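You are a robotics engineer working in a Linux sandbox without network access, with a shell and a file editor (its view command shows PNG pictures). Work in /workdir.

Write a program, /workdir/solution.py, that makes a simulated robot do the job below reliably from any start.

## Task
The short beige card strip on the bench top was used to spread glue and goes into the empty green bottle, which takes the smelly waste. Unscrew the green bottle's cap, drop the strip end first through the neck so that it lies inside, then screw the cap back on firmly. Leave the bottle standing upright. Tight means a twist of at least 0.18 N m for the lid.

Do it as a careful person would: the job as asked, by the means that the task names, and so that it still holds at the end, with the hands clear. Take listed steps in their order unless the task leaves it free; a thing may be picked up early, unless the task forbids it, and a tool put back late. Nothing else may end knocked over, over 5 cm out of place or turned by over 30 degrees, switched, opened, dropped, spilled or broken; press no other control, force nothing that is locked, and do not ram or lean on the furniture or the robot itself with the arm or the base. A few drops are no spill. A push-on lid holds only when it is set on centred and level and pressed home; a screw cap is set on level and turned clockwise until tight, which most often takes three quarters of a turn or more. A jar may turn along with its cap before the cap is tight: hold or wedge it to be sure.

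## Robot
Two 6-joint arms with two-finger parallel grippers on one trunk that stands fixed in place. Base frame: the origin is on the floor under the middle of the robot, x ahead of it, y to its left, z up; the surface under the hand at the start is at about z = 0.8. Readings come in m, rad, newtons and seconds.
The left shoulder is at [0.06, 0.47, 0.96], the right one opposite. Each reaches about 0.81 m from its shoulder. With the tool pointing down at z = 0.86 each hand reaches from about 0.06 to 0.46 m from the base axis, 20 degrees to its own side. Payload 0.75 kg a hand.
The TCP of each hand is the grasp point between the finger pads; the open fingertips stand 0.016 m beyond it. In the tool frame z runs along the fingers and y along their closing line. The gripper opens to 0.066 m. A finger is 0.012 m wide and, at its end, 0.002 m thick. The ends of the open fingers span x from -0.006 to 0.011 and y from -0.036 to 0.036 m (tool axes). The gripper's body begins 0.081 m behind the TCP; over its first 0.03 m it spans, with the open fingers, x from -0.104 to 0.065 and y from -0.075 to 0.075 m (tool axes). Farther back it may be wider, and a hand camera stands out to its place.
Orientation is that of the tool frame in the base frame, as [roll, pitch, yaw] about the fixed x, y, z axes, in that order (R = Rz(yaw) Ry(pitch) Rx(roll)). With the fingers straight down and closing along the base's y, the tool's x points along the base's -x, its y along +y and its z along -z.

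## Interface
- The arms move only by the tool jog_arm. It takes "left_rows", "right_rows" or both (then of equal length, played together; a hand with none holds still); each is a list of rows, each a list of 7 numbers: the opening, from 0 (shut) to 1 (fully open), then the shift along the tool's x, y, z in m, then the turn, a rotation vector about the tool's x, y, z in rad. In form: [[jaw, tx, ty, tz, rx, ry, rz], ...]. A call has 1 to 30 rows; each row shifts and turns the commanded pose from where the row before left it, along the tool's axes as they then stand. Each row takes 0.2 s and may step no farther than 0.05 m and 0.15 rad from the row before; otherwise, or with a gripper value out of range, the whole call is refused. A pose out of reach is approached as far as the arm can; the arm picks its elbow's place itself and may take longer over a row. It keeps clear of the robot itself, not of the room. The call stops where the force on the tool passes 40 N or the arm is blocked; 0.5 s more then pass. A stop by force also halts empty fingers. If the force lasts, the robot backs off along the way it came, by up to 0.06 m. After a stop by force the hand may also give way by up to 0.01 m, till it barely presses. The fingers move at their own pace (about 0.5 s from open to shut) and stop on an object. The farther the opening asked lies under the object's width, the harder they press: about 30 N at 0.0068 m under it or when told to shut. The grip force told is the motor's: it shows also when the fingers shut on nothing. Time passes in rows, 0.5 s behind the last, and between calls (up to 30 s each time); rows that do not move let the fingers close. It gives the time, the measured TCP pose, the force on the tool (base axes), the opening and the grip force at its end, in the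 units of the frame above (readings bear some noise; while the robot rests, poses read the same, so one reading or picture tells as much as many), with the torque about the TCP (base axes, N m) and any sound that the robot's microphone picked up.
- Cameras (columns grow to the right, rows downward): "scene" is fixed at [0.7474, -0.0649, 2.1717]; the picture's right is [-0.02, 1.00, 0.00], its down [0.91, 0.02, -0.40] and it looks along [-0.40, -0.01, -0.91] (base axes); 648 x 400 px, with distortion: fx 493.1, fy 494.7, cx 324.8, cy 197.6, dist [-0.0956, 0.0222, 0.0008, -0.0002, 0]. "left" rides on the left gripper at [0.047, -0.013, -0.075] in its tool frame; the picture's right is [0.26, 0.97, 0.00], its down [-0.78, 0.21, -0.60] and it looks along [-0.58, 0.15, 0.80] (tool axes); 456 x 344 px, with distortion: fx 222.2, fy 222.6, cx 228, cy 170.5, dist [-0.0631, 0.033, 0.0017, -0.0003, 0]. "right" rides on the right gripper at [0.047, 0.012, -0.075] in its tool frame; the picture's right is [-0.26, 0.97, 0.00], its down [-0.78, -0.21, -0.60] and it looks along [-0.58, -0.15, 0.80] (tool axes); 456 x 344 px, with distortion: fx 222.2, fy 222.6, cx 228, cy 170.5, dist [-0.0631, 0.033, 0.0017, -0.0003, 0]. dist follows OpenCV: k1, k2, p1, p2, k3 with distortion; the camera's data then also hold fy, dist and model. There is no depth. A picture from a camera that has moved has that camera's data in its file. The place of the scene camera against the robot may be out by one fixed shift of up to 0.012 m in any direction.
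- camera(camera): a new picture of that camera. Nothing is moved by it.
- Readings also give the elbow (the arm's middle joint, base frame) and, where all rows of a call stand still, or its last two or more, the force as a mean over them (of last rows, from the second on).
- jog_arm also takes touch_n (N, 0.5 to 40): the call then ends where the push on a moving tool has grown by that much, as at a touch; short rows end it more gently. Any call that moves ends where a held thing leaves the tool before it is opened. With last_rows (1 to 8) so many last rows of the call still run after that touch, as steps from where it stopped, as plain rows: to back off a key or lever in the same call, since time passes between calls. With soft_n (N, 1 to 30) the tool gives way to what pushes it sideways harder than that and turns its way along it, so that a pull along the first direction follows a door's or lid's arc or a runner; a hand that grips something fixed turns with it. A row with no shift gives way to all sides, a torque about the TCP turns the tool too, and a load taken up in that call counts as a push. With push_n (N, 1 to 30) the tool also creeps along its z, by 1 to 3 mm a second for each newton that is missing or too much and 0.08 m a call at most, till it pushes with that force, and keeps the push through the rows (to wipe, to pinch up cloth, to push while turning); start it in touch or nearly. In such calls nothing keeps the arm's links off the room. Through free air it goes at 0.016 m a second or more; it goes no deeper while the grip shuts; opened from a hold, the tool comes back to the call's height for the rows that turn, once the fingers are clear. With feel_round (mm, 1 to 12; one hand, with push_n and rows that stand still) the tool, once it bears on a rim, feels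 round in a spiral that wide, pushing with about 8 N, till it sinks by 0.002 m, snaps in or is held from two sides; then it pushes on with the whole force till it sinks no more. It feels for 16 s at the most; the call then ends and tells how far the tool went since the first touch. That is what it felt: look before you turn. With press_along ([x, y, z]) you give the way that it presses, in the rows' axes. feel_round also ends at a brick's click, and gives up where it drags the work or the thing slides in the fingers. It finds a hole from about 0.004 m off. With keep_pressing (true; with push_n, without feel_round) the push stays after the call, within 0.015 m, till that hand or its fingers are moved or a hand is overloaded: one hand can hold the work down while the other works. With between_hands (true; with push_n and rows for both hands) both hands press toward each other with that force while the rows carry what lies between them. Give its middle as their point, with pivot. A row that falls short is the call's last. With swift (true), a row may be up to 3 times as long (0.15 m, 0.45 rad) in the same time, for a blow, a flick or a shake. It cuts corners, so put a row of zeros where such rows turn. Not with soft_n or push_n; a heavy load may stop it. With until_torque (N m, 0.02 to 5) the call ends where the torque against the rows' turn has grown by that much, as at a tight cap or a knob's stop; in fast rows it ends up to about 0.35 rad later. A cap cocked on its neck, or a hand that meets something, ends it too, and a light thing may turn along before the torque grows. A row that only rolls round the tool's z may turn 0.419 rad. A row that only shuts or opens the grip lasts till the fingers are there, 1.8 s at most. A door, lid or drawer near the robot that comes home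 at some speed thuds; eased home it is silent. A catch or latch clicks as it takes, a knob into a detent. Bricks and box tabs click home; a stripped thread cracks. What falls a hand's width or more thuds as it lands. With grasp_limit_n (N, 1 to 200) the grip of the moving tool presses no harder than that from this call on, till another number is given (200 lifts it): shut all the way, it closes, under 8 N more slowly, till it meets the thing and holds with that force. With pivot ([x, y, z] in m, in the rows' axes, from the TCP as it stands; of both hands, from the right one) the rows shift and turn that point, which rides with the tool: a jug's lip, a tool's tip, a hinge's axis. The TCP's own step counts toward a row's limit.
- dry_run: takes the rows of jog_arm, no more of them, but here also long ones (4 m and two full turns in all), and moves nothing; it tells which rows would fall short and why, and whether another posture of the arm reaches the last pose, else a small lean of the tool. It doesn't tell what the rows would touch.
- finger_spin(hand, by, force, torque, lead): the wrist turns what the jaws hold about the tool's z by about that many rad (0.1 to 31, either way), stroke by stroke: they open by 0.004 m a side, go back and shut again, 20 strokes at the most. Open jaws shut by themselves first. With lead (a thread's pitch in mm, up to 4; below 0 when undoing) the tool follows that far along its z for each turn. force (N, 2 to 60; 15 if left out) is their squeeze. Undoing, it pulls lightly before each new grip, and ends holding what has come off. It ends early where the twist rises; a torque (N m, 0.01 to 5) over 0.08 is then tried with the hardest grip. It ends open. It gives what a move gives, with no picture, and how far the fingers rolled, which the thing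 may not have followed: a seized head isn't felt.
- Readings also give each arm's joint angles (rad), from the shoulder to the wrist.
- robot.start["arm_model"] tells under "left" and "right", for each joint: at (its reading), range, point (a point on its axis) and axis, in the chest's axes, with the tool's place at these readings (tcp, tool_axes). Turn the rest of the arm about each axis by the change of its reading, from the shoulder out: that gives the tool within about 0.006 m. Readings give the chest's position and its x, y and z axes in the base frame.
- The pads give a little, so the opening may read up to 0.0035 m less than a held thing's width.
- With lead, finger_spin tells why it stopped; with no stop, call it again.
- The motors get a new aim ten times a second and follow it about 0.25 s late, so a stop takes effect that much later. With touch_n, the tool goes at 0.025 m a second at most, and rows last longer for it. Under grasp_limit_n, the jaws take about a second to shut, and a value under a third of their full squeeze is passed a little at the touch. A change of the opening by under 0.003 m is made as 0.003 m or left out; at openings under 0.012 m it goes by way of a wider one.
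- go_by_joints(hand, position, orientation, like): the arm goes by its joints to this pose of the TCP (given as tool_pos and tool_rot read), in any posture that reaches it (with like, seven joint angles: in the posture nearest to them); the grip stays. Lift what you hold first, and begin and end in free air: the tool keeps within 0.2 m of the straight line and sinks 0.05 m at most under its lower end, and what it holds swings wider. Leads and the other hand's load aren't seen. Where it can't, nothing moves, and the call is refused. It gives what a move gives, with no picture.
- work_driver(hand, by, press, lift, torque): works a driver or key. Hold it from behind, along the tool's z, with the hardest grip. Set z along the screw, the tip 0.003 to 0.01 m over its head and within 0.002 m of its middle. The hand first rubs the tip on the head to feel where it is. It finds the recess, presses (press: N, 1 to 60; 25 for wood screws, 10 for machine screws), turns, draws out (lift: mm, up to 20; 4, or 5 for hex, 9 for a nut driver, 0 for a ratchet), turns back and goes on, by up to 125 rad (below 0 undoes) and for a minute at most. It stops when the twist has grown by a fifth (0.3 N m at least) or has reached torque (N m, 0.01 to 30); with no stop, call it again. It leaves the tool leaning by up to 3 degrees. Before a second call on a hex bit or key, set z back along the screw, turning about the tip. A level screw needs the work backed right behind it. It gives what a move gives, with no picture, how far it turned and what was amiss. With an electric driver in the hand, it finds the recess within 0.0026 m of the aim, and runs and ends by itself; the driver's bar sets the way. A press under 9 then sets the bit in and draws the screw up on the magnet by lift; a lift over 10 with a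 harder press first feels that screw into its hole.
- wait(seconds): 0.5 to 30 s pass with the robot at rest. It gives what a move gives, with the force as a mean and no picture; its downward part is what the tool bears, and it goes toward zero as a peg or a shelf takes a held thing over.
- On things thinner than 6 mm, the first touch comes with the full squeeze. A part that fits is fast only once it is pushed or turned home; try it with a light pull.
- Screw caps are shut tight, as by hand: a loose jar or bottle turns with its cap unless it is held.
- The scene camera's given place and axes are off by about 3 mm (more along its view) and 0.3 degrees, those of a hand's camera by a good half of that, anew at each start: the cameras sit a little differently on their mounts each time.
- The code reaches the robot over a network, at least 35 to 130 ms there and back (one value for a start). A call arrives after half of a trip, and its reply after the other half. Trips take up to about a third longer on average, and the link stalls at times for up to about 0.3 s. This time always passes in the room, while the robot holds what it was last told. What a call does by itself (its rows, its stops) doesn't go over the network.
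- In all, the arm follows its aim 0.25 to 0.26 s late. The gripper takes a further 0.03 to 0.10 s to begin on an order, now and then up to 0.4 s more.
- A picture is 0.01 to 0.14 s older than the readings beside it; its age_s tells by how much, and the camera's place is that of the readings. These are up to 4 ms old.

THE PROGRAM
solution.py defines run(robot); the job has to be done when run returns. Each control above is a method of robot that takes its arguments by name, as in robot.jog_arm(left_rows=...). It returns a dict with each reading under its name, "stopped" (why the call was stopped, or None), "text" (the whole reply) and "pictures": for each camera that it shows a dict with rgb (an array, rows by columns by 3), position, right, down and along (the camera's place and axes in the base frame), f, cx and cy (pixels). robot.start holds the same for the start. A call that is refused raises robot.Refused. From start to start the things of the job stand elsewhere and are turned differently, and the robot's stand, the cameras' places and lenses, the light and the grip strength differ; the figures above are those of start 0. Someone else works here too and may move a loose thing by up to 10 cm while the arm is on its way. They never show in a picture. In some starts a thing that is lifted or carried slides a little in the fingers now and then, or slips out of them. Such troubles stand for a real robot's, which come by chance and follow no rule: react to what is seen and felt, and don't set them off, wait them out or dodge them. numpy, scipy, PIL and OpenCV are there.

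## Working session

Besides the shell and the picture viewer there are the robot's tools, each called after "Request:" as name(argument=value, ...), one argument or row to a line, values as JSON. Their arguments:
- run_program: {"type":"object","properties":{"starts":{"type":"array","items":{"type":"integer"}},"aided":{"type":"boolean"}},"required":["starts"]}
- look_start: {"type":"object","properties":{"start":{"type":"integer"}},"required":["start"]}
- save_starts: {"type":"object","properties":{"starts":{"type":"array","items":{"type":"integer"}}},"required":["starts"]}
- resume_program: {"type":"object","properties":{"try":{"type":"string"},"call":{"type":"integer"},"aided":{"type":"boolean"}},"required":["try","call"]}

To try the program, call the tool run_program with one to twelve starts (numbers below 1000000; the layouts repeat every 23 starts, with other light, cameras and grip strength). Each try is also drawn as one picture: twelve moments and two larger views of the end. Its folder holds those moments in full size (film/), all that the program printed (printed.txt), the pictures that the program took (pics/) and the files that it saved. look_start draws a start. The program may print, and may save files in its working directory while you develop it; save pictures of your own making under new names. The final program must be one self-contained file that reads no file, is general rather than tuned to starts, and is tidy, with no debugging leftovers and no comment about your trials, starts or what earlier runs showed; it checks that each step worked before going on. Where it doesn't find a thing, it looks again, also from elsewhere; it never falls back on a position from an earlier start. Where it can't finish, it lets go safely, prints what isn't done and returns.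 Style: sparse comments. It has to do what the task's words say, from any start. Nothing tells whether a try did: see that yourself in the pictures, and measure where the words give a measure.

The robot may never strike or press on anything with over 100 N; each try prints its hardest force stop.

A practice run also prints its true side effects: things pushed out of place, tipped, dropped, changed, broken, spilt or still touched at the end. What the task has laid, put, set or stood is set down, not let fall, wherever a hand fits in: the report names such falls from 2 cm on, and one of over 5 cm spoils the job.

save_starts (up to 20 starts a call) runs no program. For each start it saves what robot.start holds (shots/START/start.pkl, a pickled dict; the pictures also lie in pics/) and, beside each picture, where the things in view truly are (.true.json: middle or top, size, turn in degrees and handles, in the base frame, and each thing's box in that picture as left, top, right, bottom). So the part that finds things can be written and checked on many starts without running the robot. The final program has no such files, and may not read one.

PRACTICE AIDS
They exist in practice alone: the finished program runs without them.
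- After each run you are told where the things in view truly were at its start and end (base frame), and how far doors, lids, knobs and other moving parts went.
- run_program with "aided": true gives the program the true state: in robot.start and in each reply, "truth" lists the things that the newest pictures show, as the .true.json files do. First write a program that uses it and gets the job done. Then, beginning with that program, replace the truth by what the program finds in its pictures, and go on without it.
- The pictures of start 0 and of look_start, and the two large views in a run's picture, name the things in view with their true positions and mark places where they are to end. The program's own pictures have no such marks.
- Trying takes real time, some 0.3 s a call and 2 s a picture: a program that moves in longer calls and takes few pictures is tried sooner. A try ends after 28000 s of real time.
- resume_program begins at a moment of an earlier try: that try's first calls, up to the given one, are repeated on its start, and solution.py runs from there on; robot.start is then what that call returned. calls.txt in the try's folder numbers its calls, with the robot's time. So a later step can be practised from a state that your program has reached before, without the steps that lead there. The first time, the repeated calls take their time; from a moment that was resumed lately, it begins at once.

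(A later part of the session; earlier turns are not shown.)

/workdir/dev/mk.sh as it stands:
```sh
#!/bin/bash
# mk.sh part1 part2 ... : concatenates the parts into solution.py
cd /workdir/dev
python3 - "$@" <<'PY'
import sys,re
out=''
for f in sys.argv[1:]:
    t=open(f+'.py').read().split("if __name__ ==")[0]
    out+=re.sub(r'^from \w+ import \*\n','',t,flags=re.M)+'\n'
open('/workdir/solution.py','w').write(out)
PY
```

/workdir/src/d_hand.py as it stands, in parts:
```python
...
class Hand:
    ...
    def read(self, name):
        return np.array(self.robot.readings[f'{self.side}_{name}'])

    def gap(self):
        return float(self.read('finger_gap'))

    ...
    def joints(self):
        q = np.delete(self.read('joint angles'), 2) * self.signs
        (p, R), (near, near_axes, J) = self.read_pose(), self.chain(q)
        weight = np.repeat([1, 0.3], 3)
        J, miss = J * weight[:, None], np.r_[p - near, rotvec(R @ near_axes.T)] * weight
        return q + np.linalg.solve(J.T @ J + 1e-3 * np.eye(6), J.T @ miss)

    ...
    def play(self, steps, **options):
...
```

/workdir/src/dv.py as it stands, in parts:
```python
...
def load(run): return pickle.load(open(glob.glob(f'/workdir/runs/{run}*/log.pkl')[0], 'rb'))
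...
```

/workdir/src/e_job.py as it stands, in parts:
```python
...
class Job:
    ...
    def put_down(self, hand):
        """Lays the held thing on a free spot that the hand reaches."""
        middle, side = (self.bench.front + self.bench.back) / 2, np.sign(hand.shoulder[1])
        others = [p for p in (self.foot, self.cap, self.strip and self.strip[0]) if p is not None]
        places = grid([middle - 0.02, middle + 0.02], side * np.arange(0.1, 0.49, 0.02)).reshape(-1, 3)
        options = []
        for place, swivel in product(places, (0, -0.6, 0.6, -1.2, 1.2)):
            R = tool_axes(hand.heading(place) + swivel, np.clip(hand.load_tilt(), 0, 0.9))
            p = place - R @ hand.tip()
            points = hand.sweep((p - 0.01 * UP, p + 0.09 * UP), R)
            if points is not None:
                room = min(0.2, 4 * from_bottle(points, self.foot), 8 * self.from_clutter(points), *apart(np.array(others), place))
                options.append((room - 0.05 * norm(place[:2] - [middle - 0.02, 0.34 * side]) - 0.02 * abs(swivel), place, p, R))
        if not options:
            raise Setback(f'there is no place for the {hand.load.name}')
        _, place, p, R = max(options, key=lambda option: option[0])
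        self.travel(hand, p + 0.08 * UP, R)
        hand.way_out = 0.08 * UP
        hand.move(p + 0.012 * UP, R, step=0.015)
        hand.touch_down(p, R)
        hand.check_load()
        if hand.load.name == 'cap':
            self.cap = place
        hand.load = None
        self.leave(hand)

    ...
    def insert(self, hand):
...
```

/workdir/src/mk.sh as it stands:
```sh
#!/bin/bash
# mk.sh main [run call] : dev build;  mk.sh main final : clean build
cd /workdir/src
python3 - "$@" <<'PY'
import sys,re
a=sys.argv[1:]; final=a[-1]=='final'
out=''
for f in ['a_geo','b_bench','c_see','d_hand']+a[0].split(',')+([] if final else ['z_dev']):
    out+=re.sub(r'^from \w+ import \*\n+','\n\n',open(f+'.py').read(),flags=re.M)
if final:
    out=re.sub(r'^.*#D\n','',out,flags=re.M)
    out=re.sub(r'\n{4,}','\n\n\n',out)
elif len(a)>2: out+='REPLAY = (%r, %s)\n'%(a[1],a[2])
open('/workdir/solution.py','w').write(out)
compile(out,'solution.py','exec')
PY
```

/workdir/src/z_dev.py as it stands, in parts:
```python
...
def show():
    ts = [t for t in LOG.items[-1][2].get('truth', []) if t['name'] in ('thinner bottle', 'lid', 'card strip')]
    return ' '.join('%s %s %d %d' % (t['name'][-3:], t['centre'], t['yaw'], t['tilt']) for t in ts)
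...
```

View /tmp/m.png

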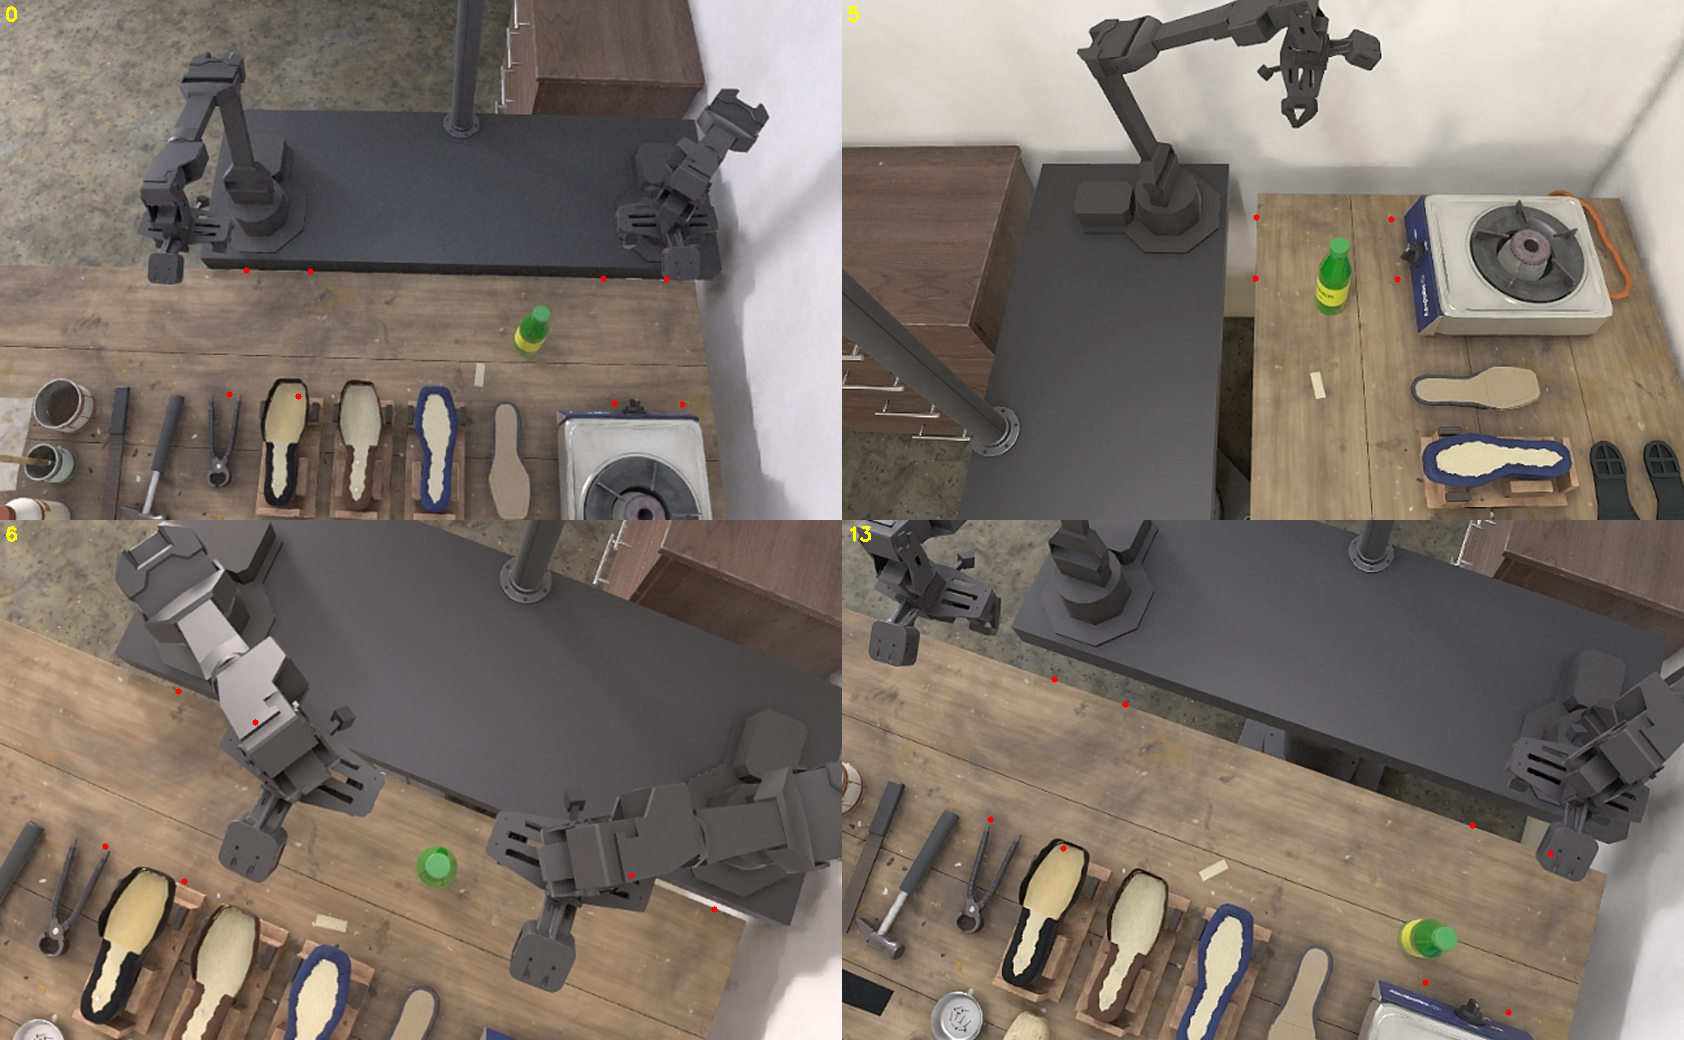

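```bash
cd /workdir/src && sed -i 's/side \* np.arange(0.1, 0.49, 0.02)/side * np.arange(0.06, 0.41, 0.02)/' e_job.py && ./mk.sh e_job && python3 /tmp/t30.py | cut -c1-150 | head -23; ls /workdir/runs | sed 's/.*start//' | awk '{print $1%23}' | sort -n | uniq -c | tr '\n' ' '
```

```text
0 0.3s front 0.18 cap [0.31 0.36] hd 0.0 | l [0.34 0.26]:4 l [0.34 0.26]:4 l [0.34 0.26]:4 r [ 0.33 -0.14]:0 r [ 0.28 -0.34]:0 r [ 0.28 -0.3 ]:0
1 0.3s front 0.23 cap [0.36 0.34] hd 0.0 | l [0.39 0.26]:4 l [0.39 0.26]:4 l [0.39 0.26]:4 r [ 0.38 -0.18]:0 r [ 0.33 -0.34]:0 r [ 0.33 -0.34]:0
2 0.3s front 0.24 cap [0.37 0.36] hd 0.0 | l [0.4  0.26]:4 l [0.4  0.26]:4 l [0.4  0.26]:4 r [ 0.39 -0.2 ]:0 r [ 0.34 -0.34]:0 r [ 0.34 -0.34]:0
3 0.4s front 0.23 cap [0.36 0.34] hd 0.0 | l [0.39 0.22]:4 l [0.39 0.22]:4 l [0.39 0.22]:4 r [ 0.38 -0.2 ]:0 r [ 0.33 -0.34]:0 r [ 0.33 -0.34]:0
4 0.3s front 0.19 cap [0.32 0.36] hd 0.0 | l [0.35 0.26]:4 l [0.35 0.26]:4 l [0.35 0.26]:4 r [ 0.34 -0.16]:0 r [ 0.29 -0.34]:0 r [ 0.29 -0.32]:0
5 0.4s front 0.25 cap [0.38 0.38] hd 0.0 | l [0.39 0.05]:1 l [0.39 0.05]:1 l [0.39 0.05]:1 r [ 0.4  -0.22]:1 r [ 0.35 -0.33]:1 r [ 0.35 -0.33]:1
6 0.3s front 0.19 cap [0.32 0.34] hd 0.0 | l [0.35 0.24]:4 l [0.35 0.24]:4 l [0.35 0.24]:4 r [ 0.34 -0.16]:0 r [ 0.29 -0.34]:0 r [ 0.29 -0.32]:0
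7 0.3s front 0.23 cap [0.36 0.34] hd 0.0 | l [0.39 0.24]:4 l [0.39 0.24]:4 l [0.39 0.24]:4 r [ 0.38 -0.2 ]:0 r [ 0.33 -0.34]:0 r [ 0.33 -0.34]:0
8 0.3s front 0.24 cap [0.36 0.34] hd 0.0 | l [0.38 0.2 ]:4 l [0.4  0.22]:4 l [0.4  0.22]:4 r [ 0.38 -0.2 ]:0 r [ 0.34 -0.34]:0 r [ 0.34 -0.34]:0
9 0.3s front 0.24 cap [0.37 0.36] hd 0.0 | l [0.4  0.26]:4 l [0.4  0.26]:4 l [0.4  0.26]:4 r [ 0.39 -0.2 ]:0 r [ 0.34 -0.34]:0 r [ 0.34 -0.34]:0
10 0.3s front 0.19 cap [0.32 0.34] hd 0.0 | l [0.35 0.24]:4 l [0.35 0.24]:4 l [0.35 0.24]:4 r [ 0.34 -0.16]:1 r [ 0.29 -0.34]:0 r [ 0.29 -0.32]:0
11 0.3s front 0.23 cap [0.36 0.34] hd 0.0 | l [0.39 0.24]:4 l [0.39 0.24]:4 l [0.39 0.24]:4 r [ 0.38 -0.18]:0 r [ 0.33 -0.34]:0 r [ 0.33 -0.34]:0
12 0.3s front 0.23 cap [0.36 0.34] hd 0.0 | l [0.39 0.26]:4 l [0.39 0.26]:4 l [0.39 0.26]:4 r [ 0.38 -0.18]:0 r [ 0.33 -0.34]:0 r [ 0.33 -0.34]:0
13 0.3s front 0.25 cap [0.37 0.34] hd 0.0 | l [0.4  0.24]:4 l [0.4  0.24]:4 l [0.4  0.24]:4 r [ 0.39 -0.2 ]:0 r [ 0.35 -0.33]:0 r [ 0.35 -0.33]:0
14 0.3s front 0.24 cap [0.37 0.34] hd 0.0 | l [0.4  0.24]:4 l [0.4  0.24]:4 l [0.4  0.24]:4 r [ 0.39 -0.2 ]:0 r [ 0.34 -0.34]:0 r [ 0.34 -0.34]:0
15 0.3s front 0.24 cap [0.36 0.34] hd 0.0 | l [0.39 0.24]:4 l [0.39 0.24]:4 l [0.39 0.24]:4 r [ 0.38 -0.2 ]:0 r [ 0.34 -0.34]:0 r [ 0.34 -0.34]:0
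16 0.3s front 0.24 cap [0.36 0.34] hd 0.0 | l [0.39 0.24]:4 l [0.39 0.24]:4 l [0.39 0.24]:4 r [ 0.38 -0.2 ]:0 r [ 0.34 -0.34]:0 r [ 0.34 -0.34]:0
17 0.4s front 0.24 cap [0.36 0.34] hd 0.0 | l [0.39 0.24]:4 l [0.39 0.24]:4 l [0.39 0.24]:4 r [ 0.38 -0.2 ]:0 r [ 0.34 -0.34]:0 r [ 0.34 -0.34]:0
18 0.3s front 0.24 cap [0.37 0.34] hd 0.0 | l [0.4  0.26]:5 l [0.4  0.26]:5 l [0.4  0.26]:5 r [ 0.39 -0.2 ]:1 r [ 0.34 -0.33]:1 r [ 0.34 -0.33]:1
19 0.3s front 0.23 cap [0.36 0.34] hd 0.0 | l [0.39 0.24]:4 l [0.39 0.24]:4 l [0.39 0.24]:4 r [ 0.38 -0.18]:0 r [ 0.33 -0.34]:0 r [ 0.33 -0.34]:0
20 0.3s front 0.24 cap [0.37 0.34] hd 0.0 | l [0.4  0.24]:4 l [0.4  0.24]:4 l [0.4  0.24]:4 r [ 0.39 -0.2 ]:0 r [ 0.34 -0.34]:0 r [ 0.34 -0.34]:0
21 0.4s front 0.23 cap [0.36 0.34] hd 0.0 | l [0.39 0.22]:4 l [0.39 0.22]:4 l [0.39 0.22]:4 r [ 0.38 -0.2 ]:0 r [ 0.33 -0.34]:0 r [ 0.33 -0.34]:0
22 0.3s front 0.24 cap [0.37 0.34] hd 0.0 | l [0.4  0.24]:4 l [0.4  0.24]:4 l [0.4  0.24]:4 r [ 0.39 -0.2 ]:0 r [ 0.34 -0.34]:0 r [ 0.34 -0.34]:0
      4 0       2 1       2 2       2 3       1 4       3 5       5 6       1 7       2 8       1 9       1 10       6 11       4 12       1 13       1 14       1 15       1 16       2 17       1 18       3 19      12 20       4 21       2 22 
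```

Request:
run_program(
  starts=[44,24,4,5,14,17],
  aided=true,
)

```text
start 44: the program ran to its end; ended at 376 s after 205 calls; force stops 0; side effects: none; picture: runs/037_start44/film.png
truly, at the start (base frame, m): thinner bottle middle [0.453, 0.206, 0.901], turned 93.0 degrees; card strip middle [0.459, 0.11, 0.801], turned 124.0 degrees; lid middle [0.453, 0.206, 0.998], turned 93.0 degrees; lasting margin middle [0.571, -0.298, 0.9], its own corners [[0.64, -0.27, 0.887], [0.522, -0.269, 0.914], [0.522, -0.322, 0.914], [0.64, -0.337, 0.887]], 44% lying open; bench stove knob middle [0.55, 0.408, 0.858], turned to 0.0 degrees (shut 0.0, open 150.0)
truly, at the end (base frame, m): thinner bottle middle [0.456, 0.214, 0.901], turned 100.0 degrees; lid middle [0.456, 0.214, 0.999], turned 78.0 degrees; bench stove knob middle [0.55, 0.408, 0.858], turned to 0.0 degrees (shut 0.0, open 150.0); lasting margin middle [0.571, -0.298, 0.9], its own corners [[0.64, -0.27, 0.887], [0.522, -0.269, 0.914], [0.522, -0.322, 0.914], [0.64, -0.337, 0.887]], 44% lying open
truly, parts that move: bench stove knob turns from 0 (shut) to 150 (open) degrees: 0 at the start, 0 to 0 on the way, 0 at the end
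SOUND heard: thud
 TURNED 257.0 [-0.28 -0.06 -0.4 ] [0.07 0.07 0.26] tle [0.292, 0.08, 0.903] 73 2 rip [0.291, 0.078, 0.813] -47 16 lid [0.293, 0.082, 1.0] 52 2
 Done: the strip is in the bottle and the cap is on tight.

start 24: the program ran to its end; ended at 446 s after 241 calls; force stops 0; side effects: none; picture: runs/037_start24/film.png
truly, at the start (base frame, m): thinner bottle middle [0.467, 0.112, 0.901], turned -170.0 degrees; card strip middle [0.48, -0.053, 0.801], turned 123.0 degrees; lid middle [0.467, 0.112, 0.998], turned -170.0 degrees; lasting margin middle [0.571, -0.348, 0.9], its own corners [[0.64, -0.32, 0.887], [0.522, -0.319, 0.914], [0.522, -0.372, 0.914], [0.64, -0.387, 0.887]], 44% lying open
truly, at the end (base frame, m): thinner bottle middle [0.469, 0.107, 0.901], turned -171.0 degrees; lasting margin middle [0.571, -0.348, 0.9], its own corners [[0.64, -0.32, 0.887], [0.522, -0.319, 0.914], [0.522, -0.372, 0.914], [0.64, -0.387, 0.887]], 44% lying open; bench stove knob middle [0.55, 0.358, 0.858], turned to 0.0 degrees (shut 0.0, open 150.0); lid middle [0.469, 0.107, 0.999], turned -164.0 degrees
truly, parts that move: bench stove knob turns from 0 (shut) to 150 (open) degrees: 0 at the start, 0 to 0 on the way, 0 at the end
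Setback in drop_strip: the fingers missed the strip
 SOUND heard: thud
 TURNED 290.0 [-0.43 -0.12 -0.36] [0.16 0.06 0.21] tle [0.297, 0.109, 0.901] -158 0 rip [0.296, 0.11, 0.81] 127 169 lid [0.297, 0.109, 0.999] -151 0
 Done: the strip is in the bottle and the cap is on tight.

start 4: the program ran to its end; ended at 327 s after 165 calls; force stops 0; side effects: none; picture: runs/037_start4/film.png
truly, at the start (base frame, m): thinner bottle middle [0.25, 0.159, 0.901], turned 11.0 degrees; card strip middle [0.381, 0.07, 0.801], turned -86.0 degrees; lid middle [0.25, 0.159, 0.998], turned 11.0 degrees; lasting margin middle [0.521, -0.348, 0.9], its own corners [[0.59, -0.32, 0.887], [0.472, -0.319, 0.914], [0.472, -0.372, 0.914], [0.59, -0.387, 0.887]], 44% lying open; bench stove knob middle [0.5, 0.358, 0.858], turned to 0.0 degrees (shut 0.0, open 150.0); lasting margin middle [0.521, -0.202, 0.901], its own corners [[0.59, -0.163, 0.887], [0.472, -0.178, 0.915], [0.472, -0.231, 0.916], [0.59, -0.23, 0.887]], 49% lying open; shoe on its last middle [0.59, -0.349, 0.853], turned 180.0 degrees; pincer handle middle [0.58, -0.485, 0.809], turned to 10.0 degrees (shut 0.0, open 42.0)
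truly, at the end (base frame, m): thinner bottle middle [0.257, 0.16, 0.901], turned 5.0 degrees; lid middle [0.257, 0.16, 0.999], turned 12.0 degrees; lasting margin middle [0.521, -0.348, 0.9], its own corners [[0.59, -0.32, 0.887], [0.472, -0.319, 0.914], [0.472, -0.372, 0.914], [0.59, -0.387, 0.887]], 44% lying open; bench stove knob middle [0.5, 0.358, 0.858], turned to 0.0 degrees (shut 0.0, open 150.0); lasting margin middle [0.521, -0.202, 0.901], its own corners [[0.59, -0.163, 0.887], [0.472, -0.178, 0.915], [0.472, -0.231, 0.916], [0.59, -0.23, 0.887]], 49% lying open; shoe on its last middle [0.59, -0.349, 0.853], turned 180.0 degrees; pincer handle middle [0.58, -0.485, 0.809], turned to 10.0 degrees (shut 0.0, open 42.0)
truly, parts that move: bench stove knob turns from 0 (shut) to 150 (open) degrees: 0 at the start, 0 to 0 on the way, 0 at the end; pincer handle turns from 0 (shut) to 42 (open) degrees: 10 at the start, 10 to 10 on the way, 10 at the end
Setback in drop_strip: the strip is not where it was
 SOUND heard: thud
 TURNED 242.0 [-0.02 -0.07 -0.41] [0.43 0.05 0.24] tle [0.256, 0.162, 0.902] 10 1 rip [0.257, 0.162, 0.812] -88 165 lid [0.254, 0.162, 0.999] 18 1
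 Done: the strip is in the bottle and the cap is on tight.

start 5: the program ran to its end; ended at 390 s after 209 calls; force stops 0; side effects: none; picture: runs/037_start5/film.png
truly, at the start (base frame, m): thinner bottle middle [0.388, 0.281, 0.901], turned -70.0 degrees; card strip middle [0.359, 0.108, 0.801], turned 101.0 degrees; lid middle [0.388, 0.281, 0.998], turned -70.0 degrees; lasting margin middle [0.571, -0.348, 0.9], its own corners [[0.64, -0.32, 0.887], [0.522, -0.319, 0.914], [0.522, -0.372, 0.914], [0.64, -0.387, 0.887]], 44% lying open; bench stove knob middle [0.55, 0.358, 0.858], turned to 0.0 degrees (shut 0.0, open 150.0)
truly, at the end (base frame, m): thinner bottle middle [0.392, 0.281, 0.901], turned -70.0 degrees; lid middle [0.392, 0.281, 0.998], turned -57.0 degrees; lasting margin middle [0.571, -0.348, 0.9], its own corners [[0.64, -0.32, 0.887], [0.522, -0.319, 0.914], [0.522, -0.372, 0.914], [0.64, -0.387, 0.887]], 44% lying open; bench stove knob middle [0.55, 0.358, 0.858], turned to 0.0 degrees (shut 0.0, open 150.0)
truly, parts that move: bench stove knob turns from 0 (shut) to 150 (open) degrees: 0 at the start, 0 to 0 on the way, 0 at the end
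SOUND heard: thud
 TURNED 238.0 [-0.24 -0.31 -0.21] [ 0.35 -0.03  0.09] tle [0.302, 0.176, 0.902] -90 0 rip [0.302, 0.175, 0.81] -135 11 lid [0.302, 0.176, 0.999] -78 0
 Done: the strip is in the bottle and the cap is on tight.

start 14: the program ran to its end; ended at 366 s after 198 calls; force stops 0; side effects: none; picture: runs/037_start14/film.png
truly, at the start (base frame, m): thinner bottle middle [0.464, 0.057, 0.901], turned 140.0 degrees; card strip middle [0.453, -0.122, 0.801], turned -49.0 degrees; lid middle [0.464, 0.057, 0.998], turned 140.0 degrees; lasting margin middle [0.571, -0.348, 0.9], its own corners [[0.64, -0.32, 0.887], [0.522, -0.319, 0.914], [0.522, -0.372, 0.914], [0.64, -0.387, 0.887]], 44% lying open
truly, at the end (base frame, m): thinner bottle middle [0.467, 0.057, 0.901], turned 140.0 degrees; lasting margin middle [0.571, -0.348, 0.9], its own corners [[0.64, -0.32, 0.887], [0.522, -0.319, 0.914], [0.522, -0.372, 0.914], [0.64, -0.387, 0.887]], 44% lying open; bench stove knob middle [0.55, 0.358, 0.858], turned to 0.0 degrees (shut 0.0, open 150.0)
truly, parts that move: bench stove knob turns from 0 (shut) to 150 (open) degrees: 0 at the start, 0 to 0 on the way, 0 at the end; pincer handle turns from 0 (shut) to 42 (open) degrees: 10 at the start, 10 to 10 on the way, 10 at the end
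SOUND heard: thud
 TURNED 242.0 [-0.31 -0.3  -0.41] [0.22 0.07 0.37] tle [0.359, 0.114, 0.901] 150 0 rip [0.36, 0.114, 0.81] 44 169 lid [0.359, 0.114, 0.998] 157 0
 Done: the strip is in the bottle and the cap is on tight.

start 17: the program ran to its end; ended at 374 s after 202 calls; force stops 0; side effects: none; picture: runs/037_start17/film.png
truly, at the start (base frame, m): thinner bottle middle [0.402, 0.26, 0.901], turned -12.0 degrees; card strip middle [0.436, 0.084, 0.801], turned 111.0 degrees; lid middle [0.402, 0.26, 0.998], turned -12.0 degrees; lasting margin middle [0.571, -0.348, 0.9], its own corners [[0.64, -0.32, 0.887], [0.522, -0.319, 0.914], [0.522, -0.372, 0.914], [0.64, -0.387, 0.887]], 44% lying open; bench stove knob middle [0.55, 0.358, 0.858], turned to 0.0 degrees (shut 0.0, open 150.0)
truly, at the end (base frame, m): thinner bottle middle [0.4, 0.261, 0.901], turned -10.0 degrees; lid middle [0.4, 0.261, 0.999], turned -8.0 degrees; lasting margin middle [0.571, -0.348, 0.9], its own corners [[0.64, -0.32, 0.887], [0.522, -0.319, 0.914], [0.522, -0.372, 0.914], [0.64, -0.387, 0.887]], 44% lying open; bench stove knob middle [0.55, 0.358, 0.858], turned to 0.0 degrees (shut 0.0, open 150.0)
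truly, parts that move: bench stove knob turns from 0 (shut) to 150 (open) degrees: 0 at the start, 0 to 0 on the way, 0 at the end; pincer handle turns from 0 (shut) to 42 (open) degrees: 10 at the start, 10 to 10 on the way, 10 at the end
SOUND heard: thud
 TURNED 240.0 [-0.11 -0.21 -0.36] [0.35 0.03 0.25] tle [0.317, 0.147, 0.902] -31 1 rip [0.316, 0.146, 0.812] 52 164 lid [0.317, 0.148, 0.999] -28 1
 Done: the strip is in the bottle and the cap is on tight.
```

```bash
cd /workdir && for r in 037_start5 037_start14 037_start44; do echo $r; grep -a -A14 "AT turned" runs/$r/out.txt | tail -16 | sed 's/np.float64//g; s/array//g; s/  */ /g' | cut -c1-220; done; python3 - <<'EOF'
import sys; sys.path.insert(0,'/workdir/src')
from dv import *
for r in ('037_start5','037_start14'):
    log=load(r)
    for i,(n,k,o) in enumerate(log):
        if 'until_torque' in k: print(i,len(k['left_rows']),k['left_rows'][0],o['text'][:900])
EOF
```

```text
037_start5
AT turned [ -2.5 -4. -10.9] [-1.6 -1.9 13.2]
 l grip 0.042 0.0423 0.1 [0.317 0.1813 1.007 ]
 l roll t318 [0.3176 0.1812 1.0046] -2.79 F [ 1.6 -2. 4.2] [ 0.06 -0.02 -0.06] gap 0.0423
 l t319 [0.312 0.182 1.0159] err [-1.4 1.1 2.1] [-0.4 -0.2 0.2] F [ 4.6 -4.4 -4. ] gap 0.0423 q [-0.9 0.1 1.6 -0. 1.4 -2.8]
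 l t320 [0.3115 0.181 1.0112] err [-1.9 0.1 -2.6] [ 0.5 0.3 -0.1] F [-8.5 11. -6.1] gap 0.0423 q [-0.9 0.1 1.6 -0. 1.4 -2.8]
 l t321 [0.314 0.183 1.0157] err [0.6 2.2 1.9] [-0.2 -0. 0.4] F [ 0.6 -1. -6.6] gap 0.0423 q [-0.9 0.1 1.6 -0. 1.4 -2.8]
 l t322 [0.3146 0.1801 1.012 ] err [ 1.3 -0.8 -1.8] [ 0.4 -0. -0.3] F [-8.8 10.6 -5. ] gap 0.0423 q [-0.9 0.1 1.6 -0. 1.4 -2.8]
 l t324 [0.3114 0.1796 1.0154] err [-2. -1.2 1.5] [-0.2 0. 0.3] F [ 8. -9.5 2. ] gap 0.0423 q [-0.9 0.1 1.6 -0.1 1.4 -2.8]
 l grip 0 0.0313 33.4 [0.3116 0.18 1.0155]
 l t327 [0.3115 0.1801 1.0155] err [-0.1 0.1 2. ] [-0. -0. -0.] F [ 7.9 -9. 3.1] gap 0.0313 q [-0.9 0.1 1.6 -0. 1.4 -2.8]
STOP stopped in row 22 (left hand): the torque grew by the amount asked; the commanded pose is now the measured one
 l roll t332 [0.3121 0.1809 1.0132] 1.31 F [ 0. -0.2 -0.9] [-0.24 -0.31 -0.21] gap 0.0313
TURNED 238.0 [-0.24 -0.31 -0.21] [ 0.35 -0.03 0.09] tle [0.302, 0.176, 0.902] -90 0 rip [0.302, 0.175, 0.81] -135 11 lid [0.302, 0.176, 0.999] -78 0
 l grip 0.066 0.0661 0.0 [0.3118 0.1815 1.0133]
 l t336 [0.311 0.1828 1.0782] err [-0.9 1.3 4.9] [-0.6 -0.5 0.3] F [-5.2 7.9 -4. ] gap 0.0661 q [-0.9 0. 1.5 -0. 1.6 1.3]
037_start14
AT turned [ -1. -3.4 -15.3] [ 2.8 -8.1 16. ]
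 l grip 0.042 0.042 0.0 [0.369 0.1278 0.9997]
 l roll t310 [0.3689 0.1285 0.9971] -2.8 F [ 4.9 -5.6 6.7] [0.23 0.29 0.01] gap 0.042
 l t311 [0.3645 0.1293 1.0129] err [ 0.7 2.6 -0.1] [0.1 0. 0.2] F [-1.8 1.8 -9.4] gap 0.042 q [-0.9 0.4 1.2 0.1 1.6 -2.9]
 l t312 [0.3637 0.1272 1.0127] err [-0.1 0.5 -0.3] [0.1 0.1 0.3] F [-9.3 14.1 -5.7] gap 0.042 q [-0.9 0.4 1.2 0.1 1.6 -2.9]
 l grip 0 0.0312 28.5 [0.3641 0.127 1.0127]
 l t315 [0.3646 0.1265 1.0124] err [ 0.5 -0.5 1.8] [-0.3 -0.4 0. ] F [ 10.1 -10.6 17.7] gap 0.0312 q [-0.9 0.4 1.2 0.1 1.6 -2.9]
STOP stopped in row 23 (left hand): the torque grew by the amount asked; the commanded pose is now the measured one
 l roll t320 [0.3639 0.1244 1.0101] 1.36 F [-2.4 4.1 -2.3] [-0.31 -0.3 -0.41] gap 0.0312
TURNED 242.0 [-0.31 -0.3 -0.41] [0.22 0.07 0.37] tle [0.359, 0.114, 0.901] 150 0 rip [0.36, 0.114, 0.81] 44 169 lid [0.359, 0.114, 0.998] 157 0
 l grip 0.066 0.0659 0.2 [0.3637 0.1242 1.0102]
 l t324 [0.3627 0.126 1.0772] err [-1. 1.9 7. ] [-0.4 -0.4 0. ] F [-14. 17.1 -12.1] gap 0.0659 q [-0.9 0.4 1. 0.1 1.8 1.3]
===== put_back 0
 room [0.03 0.03 0.03 0.03]
 l t332 [0.2655 0.4502 1.1289] err [-4.5 0.2 -1.1] [-0.5 -0.9 -0. ] F [ 9. -1.8 7.4] gap 0.0659 q [-0.2 -0.5 1.8 0.1 1.8 -0.2]
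037_start44
AT turned [ 0.4 -2.6 -10.3] [ 1.5 -3.5 15.5]
 l grip 0.042 0.042 0.0 [0.2828 0.0809 1.006 ]
 l roll t304 [0.2832 0.081 1.0037] -2.79 F [-5.2 8.3 -2.8] [-0.37 -0.1 -0.01] gap 0.042
 l t305 [0.2773 0.081 1.0153] err [-1. -0.6 1.1] [-0.1 -0.2 0.2] F [ 9.6 -14.2 1.1] gap 0.042 q [-1. 0.3 1.3 -0. 1.6 -2.8]
 l t306 [0.2771 0.082 1.012 ] err [-1.2 0.4 -2.2] [0.6 0.2 0.1] F [-4. 5.1 0.3] gap 0.042 q [-1. 0.3 1.3 -0. 1.6 -2.8]
 l t307 [0.2781 0.0816 1.0155] err [-0.2 -0. 1.3] [-0.2 -0. 0.1] F [ 7.5 -10.3 1.2] gap 0.042 q [-1. 0.3 1.3 -0. 1.6 -2.8]
 l grip 0 0.0314 33.0 [0.2795 0.0824 1.0157]
 l t310 [0.2796 0.0824 1.0157] err [0.1 0. 2. ] [-0.1 -0. -0. ] F [ 8.3 -13.1 3.7] gap 0.0314 q [-1. 0.3 1.3 -0. 1.6 -2.7]
STOP stopped in row 24 (left hand): the torque grew by the amount asked; the commanded pose is now the measured one
 l roll t316 [0.2809 0.0841 1.0143] 1.74 F [ 0.3 3.1 -0.5] [-0.28 -0.06 -0.4 ] gap 0.0314
TURNED 257.0 [-0.28 -0.06 -0.4 ] [0.07 0.07 0.26] tle [0.292, 0.08, 0.903] 73 2 rip [0.291, 0.078, 0.813] -47 16 lid [0.293, 0.082, 1.0] 52 2
 l grip 0.066 0.0661 0.0 [0.2809 0.0841 1.0144]
 l t319 [0.2808 0.0856 1.0818] err [-0.1 1.5 7.4] [-0.6 -0.4 -0. ] F [-8.9 12.1 -8.1] gap 0.0661 q [-1. 0.3 1.1 -0. 1.8 1.7]
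===== put_back 0
 r grip 0.066 0.0655 0.1 [0.2817 0.0867 0.8962]
178 30 [0.0, 0.0, 0.0, 0.00013793103448275863, 0.0, 0.0, 0.19471351989016297] time: 332.0
left_tool_pos: [0.2986, 0.1763, 1.0149]
left_tool_rot: [3.142, 0.051, 0.978]
left_wrist_force: [0.0, -0.2, -0.9]
left_torque: [-0.24, -0.31, -0.21]
left_finger_gap: 0.0313
left_gripper_force: 33.0
left_joint angles: [0.862, 0.065, 0.0, 1.644, 0.049, 1.421, -1.309]
left_elbow: [0.1108, 0.41, 1.2559]
right_tool_pos: [0.2868, 0.1852, 0.9021]
right_tool_rot: [-3.013, 1.447, -1.787]
right_wrist_force: [-1.2, -0.4, -0.9]
right_torque: [0.35, -0.03, 0.09]
right_finger_gap: 0.0554
right_gripper_force: 32.7
right_joint angles: [1.243, 0.838, 0.0, 1.417, 0.035, -0.56, -0.044]
right_elbow: [0.145, -0.2212, 1.117]
left joints allow a turn about the tool's z of: [1.745, -4.189]
chest position: [-0.0001, -0.0001, 0.9599]
chest axes: [[1.0, 0.0, 0.0], [0.0, 1.0, 0.0], [0.0, 0.0, 1.0]]
stopped in row 22 (left hand): the torque grew by the amount asked; the commanded pose is now the measured 
174 30 [0.0, 0.0, 0.0, 0.00013793103448275863, 0.0, 0.0, 0.19559315508098377] time: 320.3
left_tool_pos: [0.3619, 0.1125, 1.0085]
left_tool_rot: [3.124, -0.057, 0.89]
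left_wrist_force: [-2.4, 4.1, -2.3]
left_torque: [-0.31, -0.3, -0.41]
left_finger_gap: 0.0312
left_gripper_force: 28.8
left_joint angles: [0.895, 0.382, 0.0, 1.218, -0.061, 1.538, -1.356]
left_elbow: [0.1637, 0.3399, 1.2158]
right_tool_pos: [0.3722, 0.11, 0.8919]
right_tool_rot: [2.653, 1.391, -2.562]
right_wrist_force: [-1.3, -4.8, 0.3]
right_torque: [0.22, 0.07, 0.37]
right_finger_gap: 0.0553
right_gripper_force: 28.5
right_joint angles: [1.079, 0.761, 0.0, 1.599, 0.007, -0.628, 0.08]
right_elbow: [0.178, -0.25, 1.136]
left joints allow a turn about the tool's z of: [1.745, -4.363]
chest position: [-0.0002, -0.0, 0.9599]
chest axes: [[1.0, 0.0, 0.0001], [0.0, 1.0, 0.0001], [-0.0001, -0.0001, 1.0]]
stopped in row 23 (left hand): the torque grew by the amount asked; the commanded pose is now the meas
```

```bash
cd /workdir/src && cat > x7.py <<'EOF'
def run(robot):
    job = Job(robot); hand = job.left; hand.opening = 0.0
    for k in range(24):
        hand.play([[0, 0, 0, 0, 0, 0.02], np.zeros(6), np.zeros(6), np.zeros(6)])
        t = job.robot.readings.get('truth', [])
        print(k, hand.joints()[5].round(3), hand.read('torque'), job.right.read('torque'), job.right.gap(), show())
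EOF
./mk.sh e_job,x7
```

```text
(no output)
```

Request:
resume_program(
  try="037_start5",
  call=178,
  aided=true,
)

```text
start 5: the program ran to its end; ended at 366 s after 24 calls; force stops 0; side effects: thinner bottle was pushed out of place; thinner bottle is still touched; thinner bottle/cap is still touched; picture: runs/038_start5/film.png
truly, at the start (base frame, m): thinner bottle middle [0.388, 0.281, 0.901], turned -70.0 degrees; card strip middle [0.359, 0.108, 0.801], turned 101.0 degrees; lid middle [0.388, 0.281, 0.998], turned -70.0 degrees; lasting margin middle [0.571, -0.348, 0.9], its own corners [[0.64, -0.32, 0.887], [0.522, -0.319, 0.914], [0.522, -0.372, 0.914], [0.64, -0.387, 0.887]], 44% lying open; bench stove knob middle [0.55, 0.358, 0.858], turned to 0.0 degrees (shut 0.0, open 150.0)
truly, at the end (base frame, m): thinner bottle middle [0.301, 0.176, 0.902], turned -90.0 degrees; card strip middle [0.301, 0.176, 0.81], turned -135.0 degrees; lid middle [0.3, 0.176, 0.999], turned -78.0 degrees; bench stove knob middle [0.55, 0.358, 0.858], turned to 0.0 degrees (shut 0.0, open 150.0); bound insole middle [0.65, 0.101, 0.807], turned 2.0 degrees; bound insole middle [0.65, 0.101, 0.802], turned 0.0 degrees; shoe on its last middle [0.64, -0.051, 0.853], turned -180.0 degrees
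truly, parts that move: bench stove knob turns from 0 (shut) to 150 (open) degrees: 0 at the start, 0 to 0 on the way, 0 at the end; pincer handle turns from 0 (shut) to 42 (open) degrees: 10 at the start, 10 to 10 on the way, 10 at the end
```

```bash
cd /workdir && cat runs/038_start5/out.txt | cut -c1-200
```

```text
0 1.308 [-0.52 -0.33  0.02] [ 0.32  0.01 -0.02] 0.0554 tle [0.301, 0.176, 0.902] -90 0 rip [0.302, 0.175, 0.81] -135 11 lid [0.301, 0.176, 0.999] -78 0
1 1.311 [0.29 0.42 0.19] [ 0.35 -0.16 -0.15] 0.0554 tle [0.302, 0.176, 0.902] -90 0 rip [0.302, 0.175, 0.81] -135 11 lid [0.302, 0.176, 0.999] -78 0
2 1.319 [-0.21 -0.02  0.56] [ 0.15 -0.23 -0.45] 0.0554 tle [0.302, 0.176, 0.902] -90 0 rip [0.302, 0.175, 0.81] -135 11 lid [0.302, 0.176, 0.999] -78 0
3 1.321 [-0.38 -0.06  0.76] [ 0.05 -0.18 -0.57] 0.0554 tle [0.302, 0.176, 0.902] -90 0 rip [0.302, 0.175, 0.81] -135 11 lid [0.302, 0.176, 0.999] -78 0
4 1.338 [0.22 0.17 0.79] [ 0.11 -0.25 -0.66] 0.0554 tle [0.302, 0.176, 0.902] -90 0 rip [0.302, 0.175, 0.81] -135 11 lid [0.302, 0.176, 0.999] -78 0
5 1.351 [0.39 0.34 0.84] [ 0.2  -0.26 -0.72] 0.0554 tle [0.303, 0.175, 0.902] -90 0 rip [0.302, 0.175, 0.81] -135 10 lid [0.303, 0.176, 0.999] -78 0
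6 1.368 [-0.38 -0.12  0.88] [ 0.08 -0.2  -0.72] 0.0554 tle [0.303, 0.175, 0.902] -90 0 rip [0.303, 0.175, 0.81] -135 10 lid [0.303, 0.176, 0.999] -78 0
7 1.393 [-0.3  -0.05  0.8 ] [ 0.03 -0.18 -0.7 ] 0.0554 tle [0.303, 0.175, 0.902] -90 0 rip [0.303, 0.175, 0.81] -135 10 lid [0.303, 0.176, 0.999] -78 0
8 1.408 [-0.39 -0.11  0.85] [ 0.03 -0.17 -0.68] 0.0554 tle [0.303, 0.175, 0.902] -90 0 rip [0.303, 0.175, 0.81] -135 10 lid [0.303, 0.176, 0.999] -78 0
9 1.431 [-0.26 -0.04  0.81] [ 0.07 -0.21 -0.73] 0.0554 tle [0.303, 0.175, 0.902] -90 0 rip [0.303, 0.175, 0.81] -135 10 lid [0.303, 0.176, 0.999] -78 0
10 1.45 [0.34 0.29 0.82] [ 0.1  -0.18 -0.73] 0.0554 tle [0.303, 0.175, 0.902] -91 0 rip [0.303, 0.175, 0.81] -135 10 lid [0.303, 0.176, 0.999] -78 0
11 1.473 [0.31 0.29 0.82] [ 0.1  -0.19 -0.74] 0.0554 tle [0.303, 0.175, 0.902] -91 0 rip [0.303, 0.175, 0.81] -135 10 lid [0.303, 0.176, 0.999] -78 0
12 1.497 [0.3  0.23 0.73] [ 0.14 -0.2  -0.72] 0.0554 tle [0.303, 0.175, 0.902] -91 0 rip [0.303, 0.175, 0.81] -135 10 lid [0.303, 0.176, 0.999] -78 0
13 1.522 [-0.03  0.16  0.79] [ 0.04 -0.15 -0.68] 0.0554 tle [0.302, 0.175, 0.902] -91 1 rip [0.303, 0.175, 0.81] -135 10 lid [0.302, 0.176, 0.999] -78 1
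14 1.533 [-0.35 -0.1   0.82] [ 0.02 -0.14 -0.68] 0.0554 tle [0.303, 0.175, 0.902] -91 1 rip [0.303, 0.175, 0.81] -135 10 lid [0.302, 0.176, 0.999] -78 1
15 1.56 [0.11 0.23 0.77] [ 0.11 -0.13 -0.72] 0.0554 tle [0.302, 0.176, 0.902] -90 1 rip [0.302, 0.175, 0.81] -135 10 lid [0.302, 0.176, 0.999] -78 1
16 1.581 [0.1  0.12 0.78] [ 0.05 -0.16 -0.74] 0.0554 tle [0.302, 0.176, 0.902] -90 1 rip [0.302, 0.175, 0.81] -135 10 lid [0.302, 0.176, 0.999] -78 1
17 1.609 [0.18 0.28 0.66] [ 0.12 -0.18 -0.61] 0.0554 tle [0.302, 0.176, 0.902] -90 1 rip [0.302, 0.175, 0.81] -135 10 lid [0.302, 0.176, 0.999] -78 1
18 1.625 [-0.14 -0.31  0.75] [ 0.02 -0.15 -0.68] 0.0554 tle [0.302, 0.176, 0.902] -90 1 rip [0.302, 0.175, 0.81] -135 10 lid [0.302, 0.176, 0.999] -78 1
19 1.635 [0.28 0.35 0.75] [ 0.08 -0.16 -0.7 ] 0.0554 tle [0.302, 0.176, 0.902] -90 1 rip [0.302, 0.175, 0.81] -135 10 lid [0.302, 0.176, 0.999] -78 1
20 1.654 [-0.08 -0.29  0.85] [-0.01 -0.18 -0.77] 0.0554 tle [0.302, 0.176, 0.902] -90 0 rip [0.302, 0.175, 0.81] -135 11 lid [0.301, 0.176, 0.999] -78 0
21 1.694 [-0.19 -0.33  0.55] [ 0.01 -0.09 -0.52] 0.0554 tle [0.301, 0.176, 0.902] -90 0 rip [0.301, 0.175, 0.81] -135 11 lid [0.301, 0.176, 0.999] -78 0
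22 1.708 [-0.06 -0.19  0.66] [ 0.09 -0.12 -0.57] 0.0554 tle [0.301, 0.176, 0.902] -90 0 rip [0.301, 0.175, 0.81] -135 11 lid [0.301, 0.176, 0.999] -78 0
23 1.728 [-0.15 -0.29  0.65] [ 0.01 -0.08 -0.59] 0.0554 tle [0.301, 0.176, 0.902] -90 0 rip [0.301, 0.176, 0.81] -135 11 lid [0.3, 0.176, 0.999] -78 0
```

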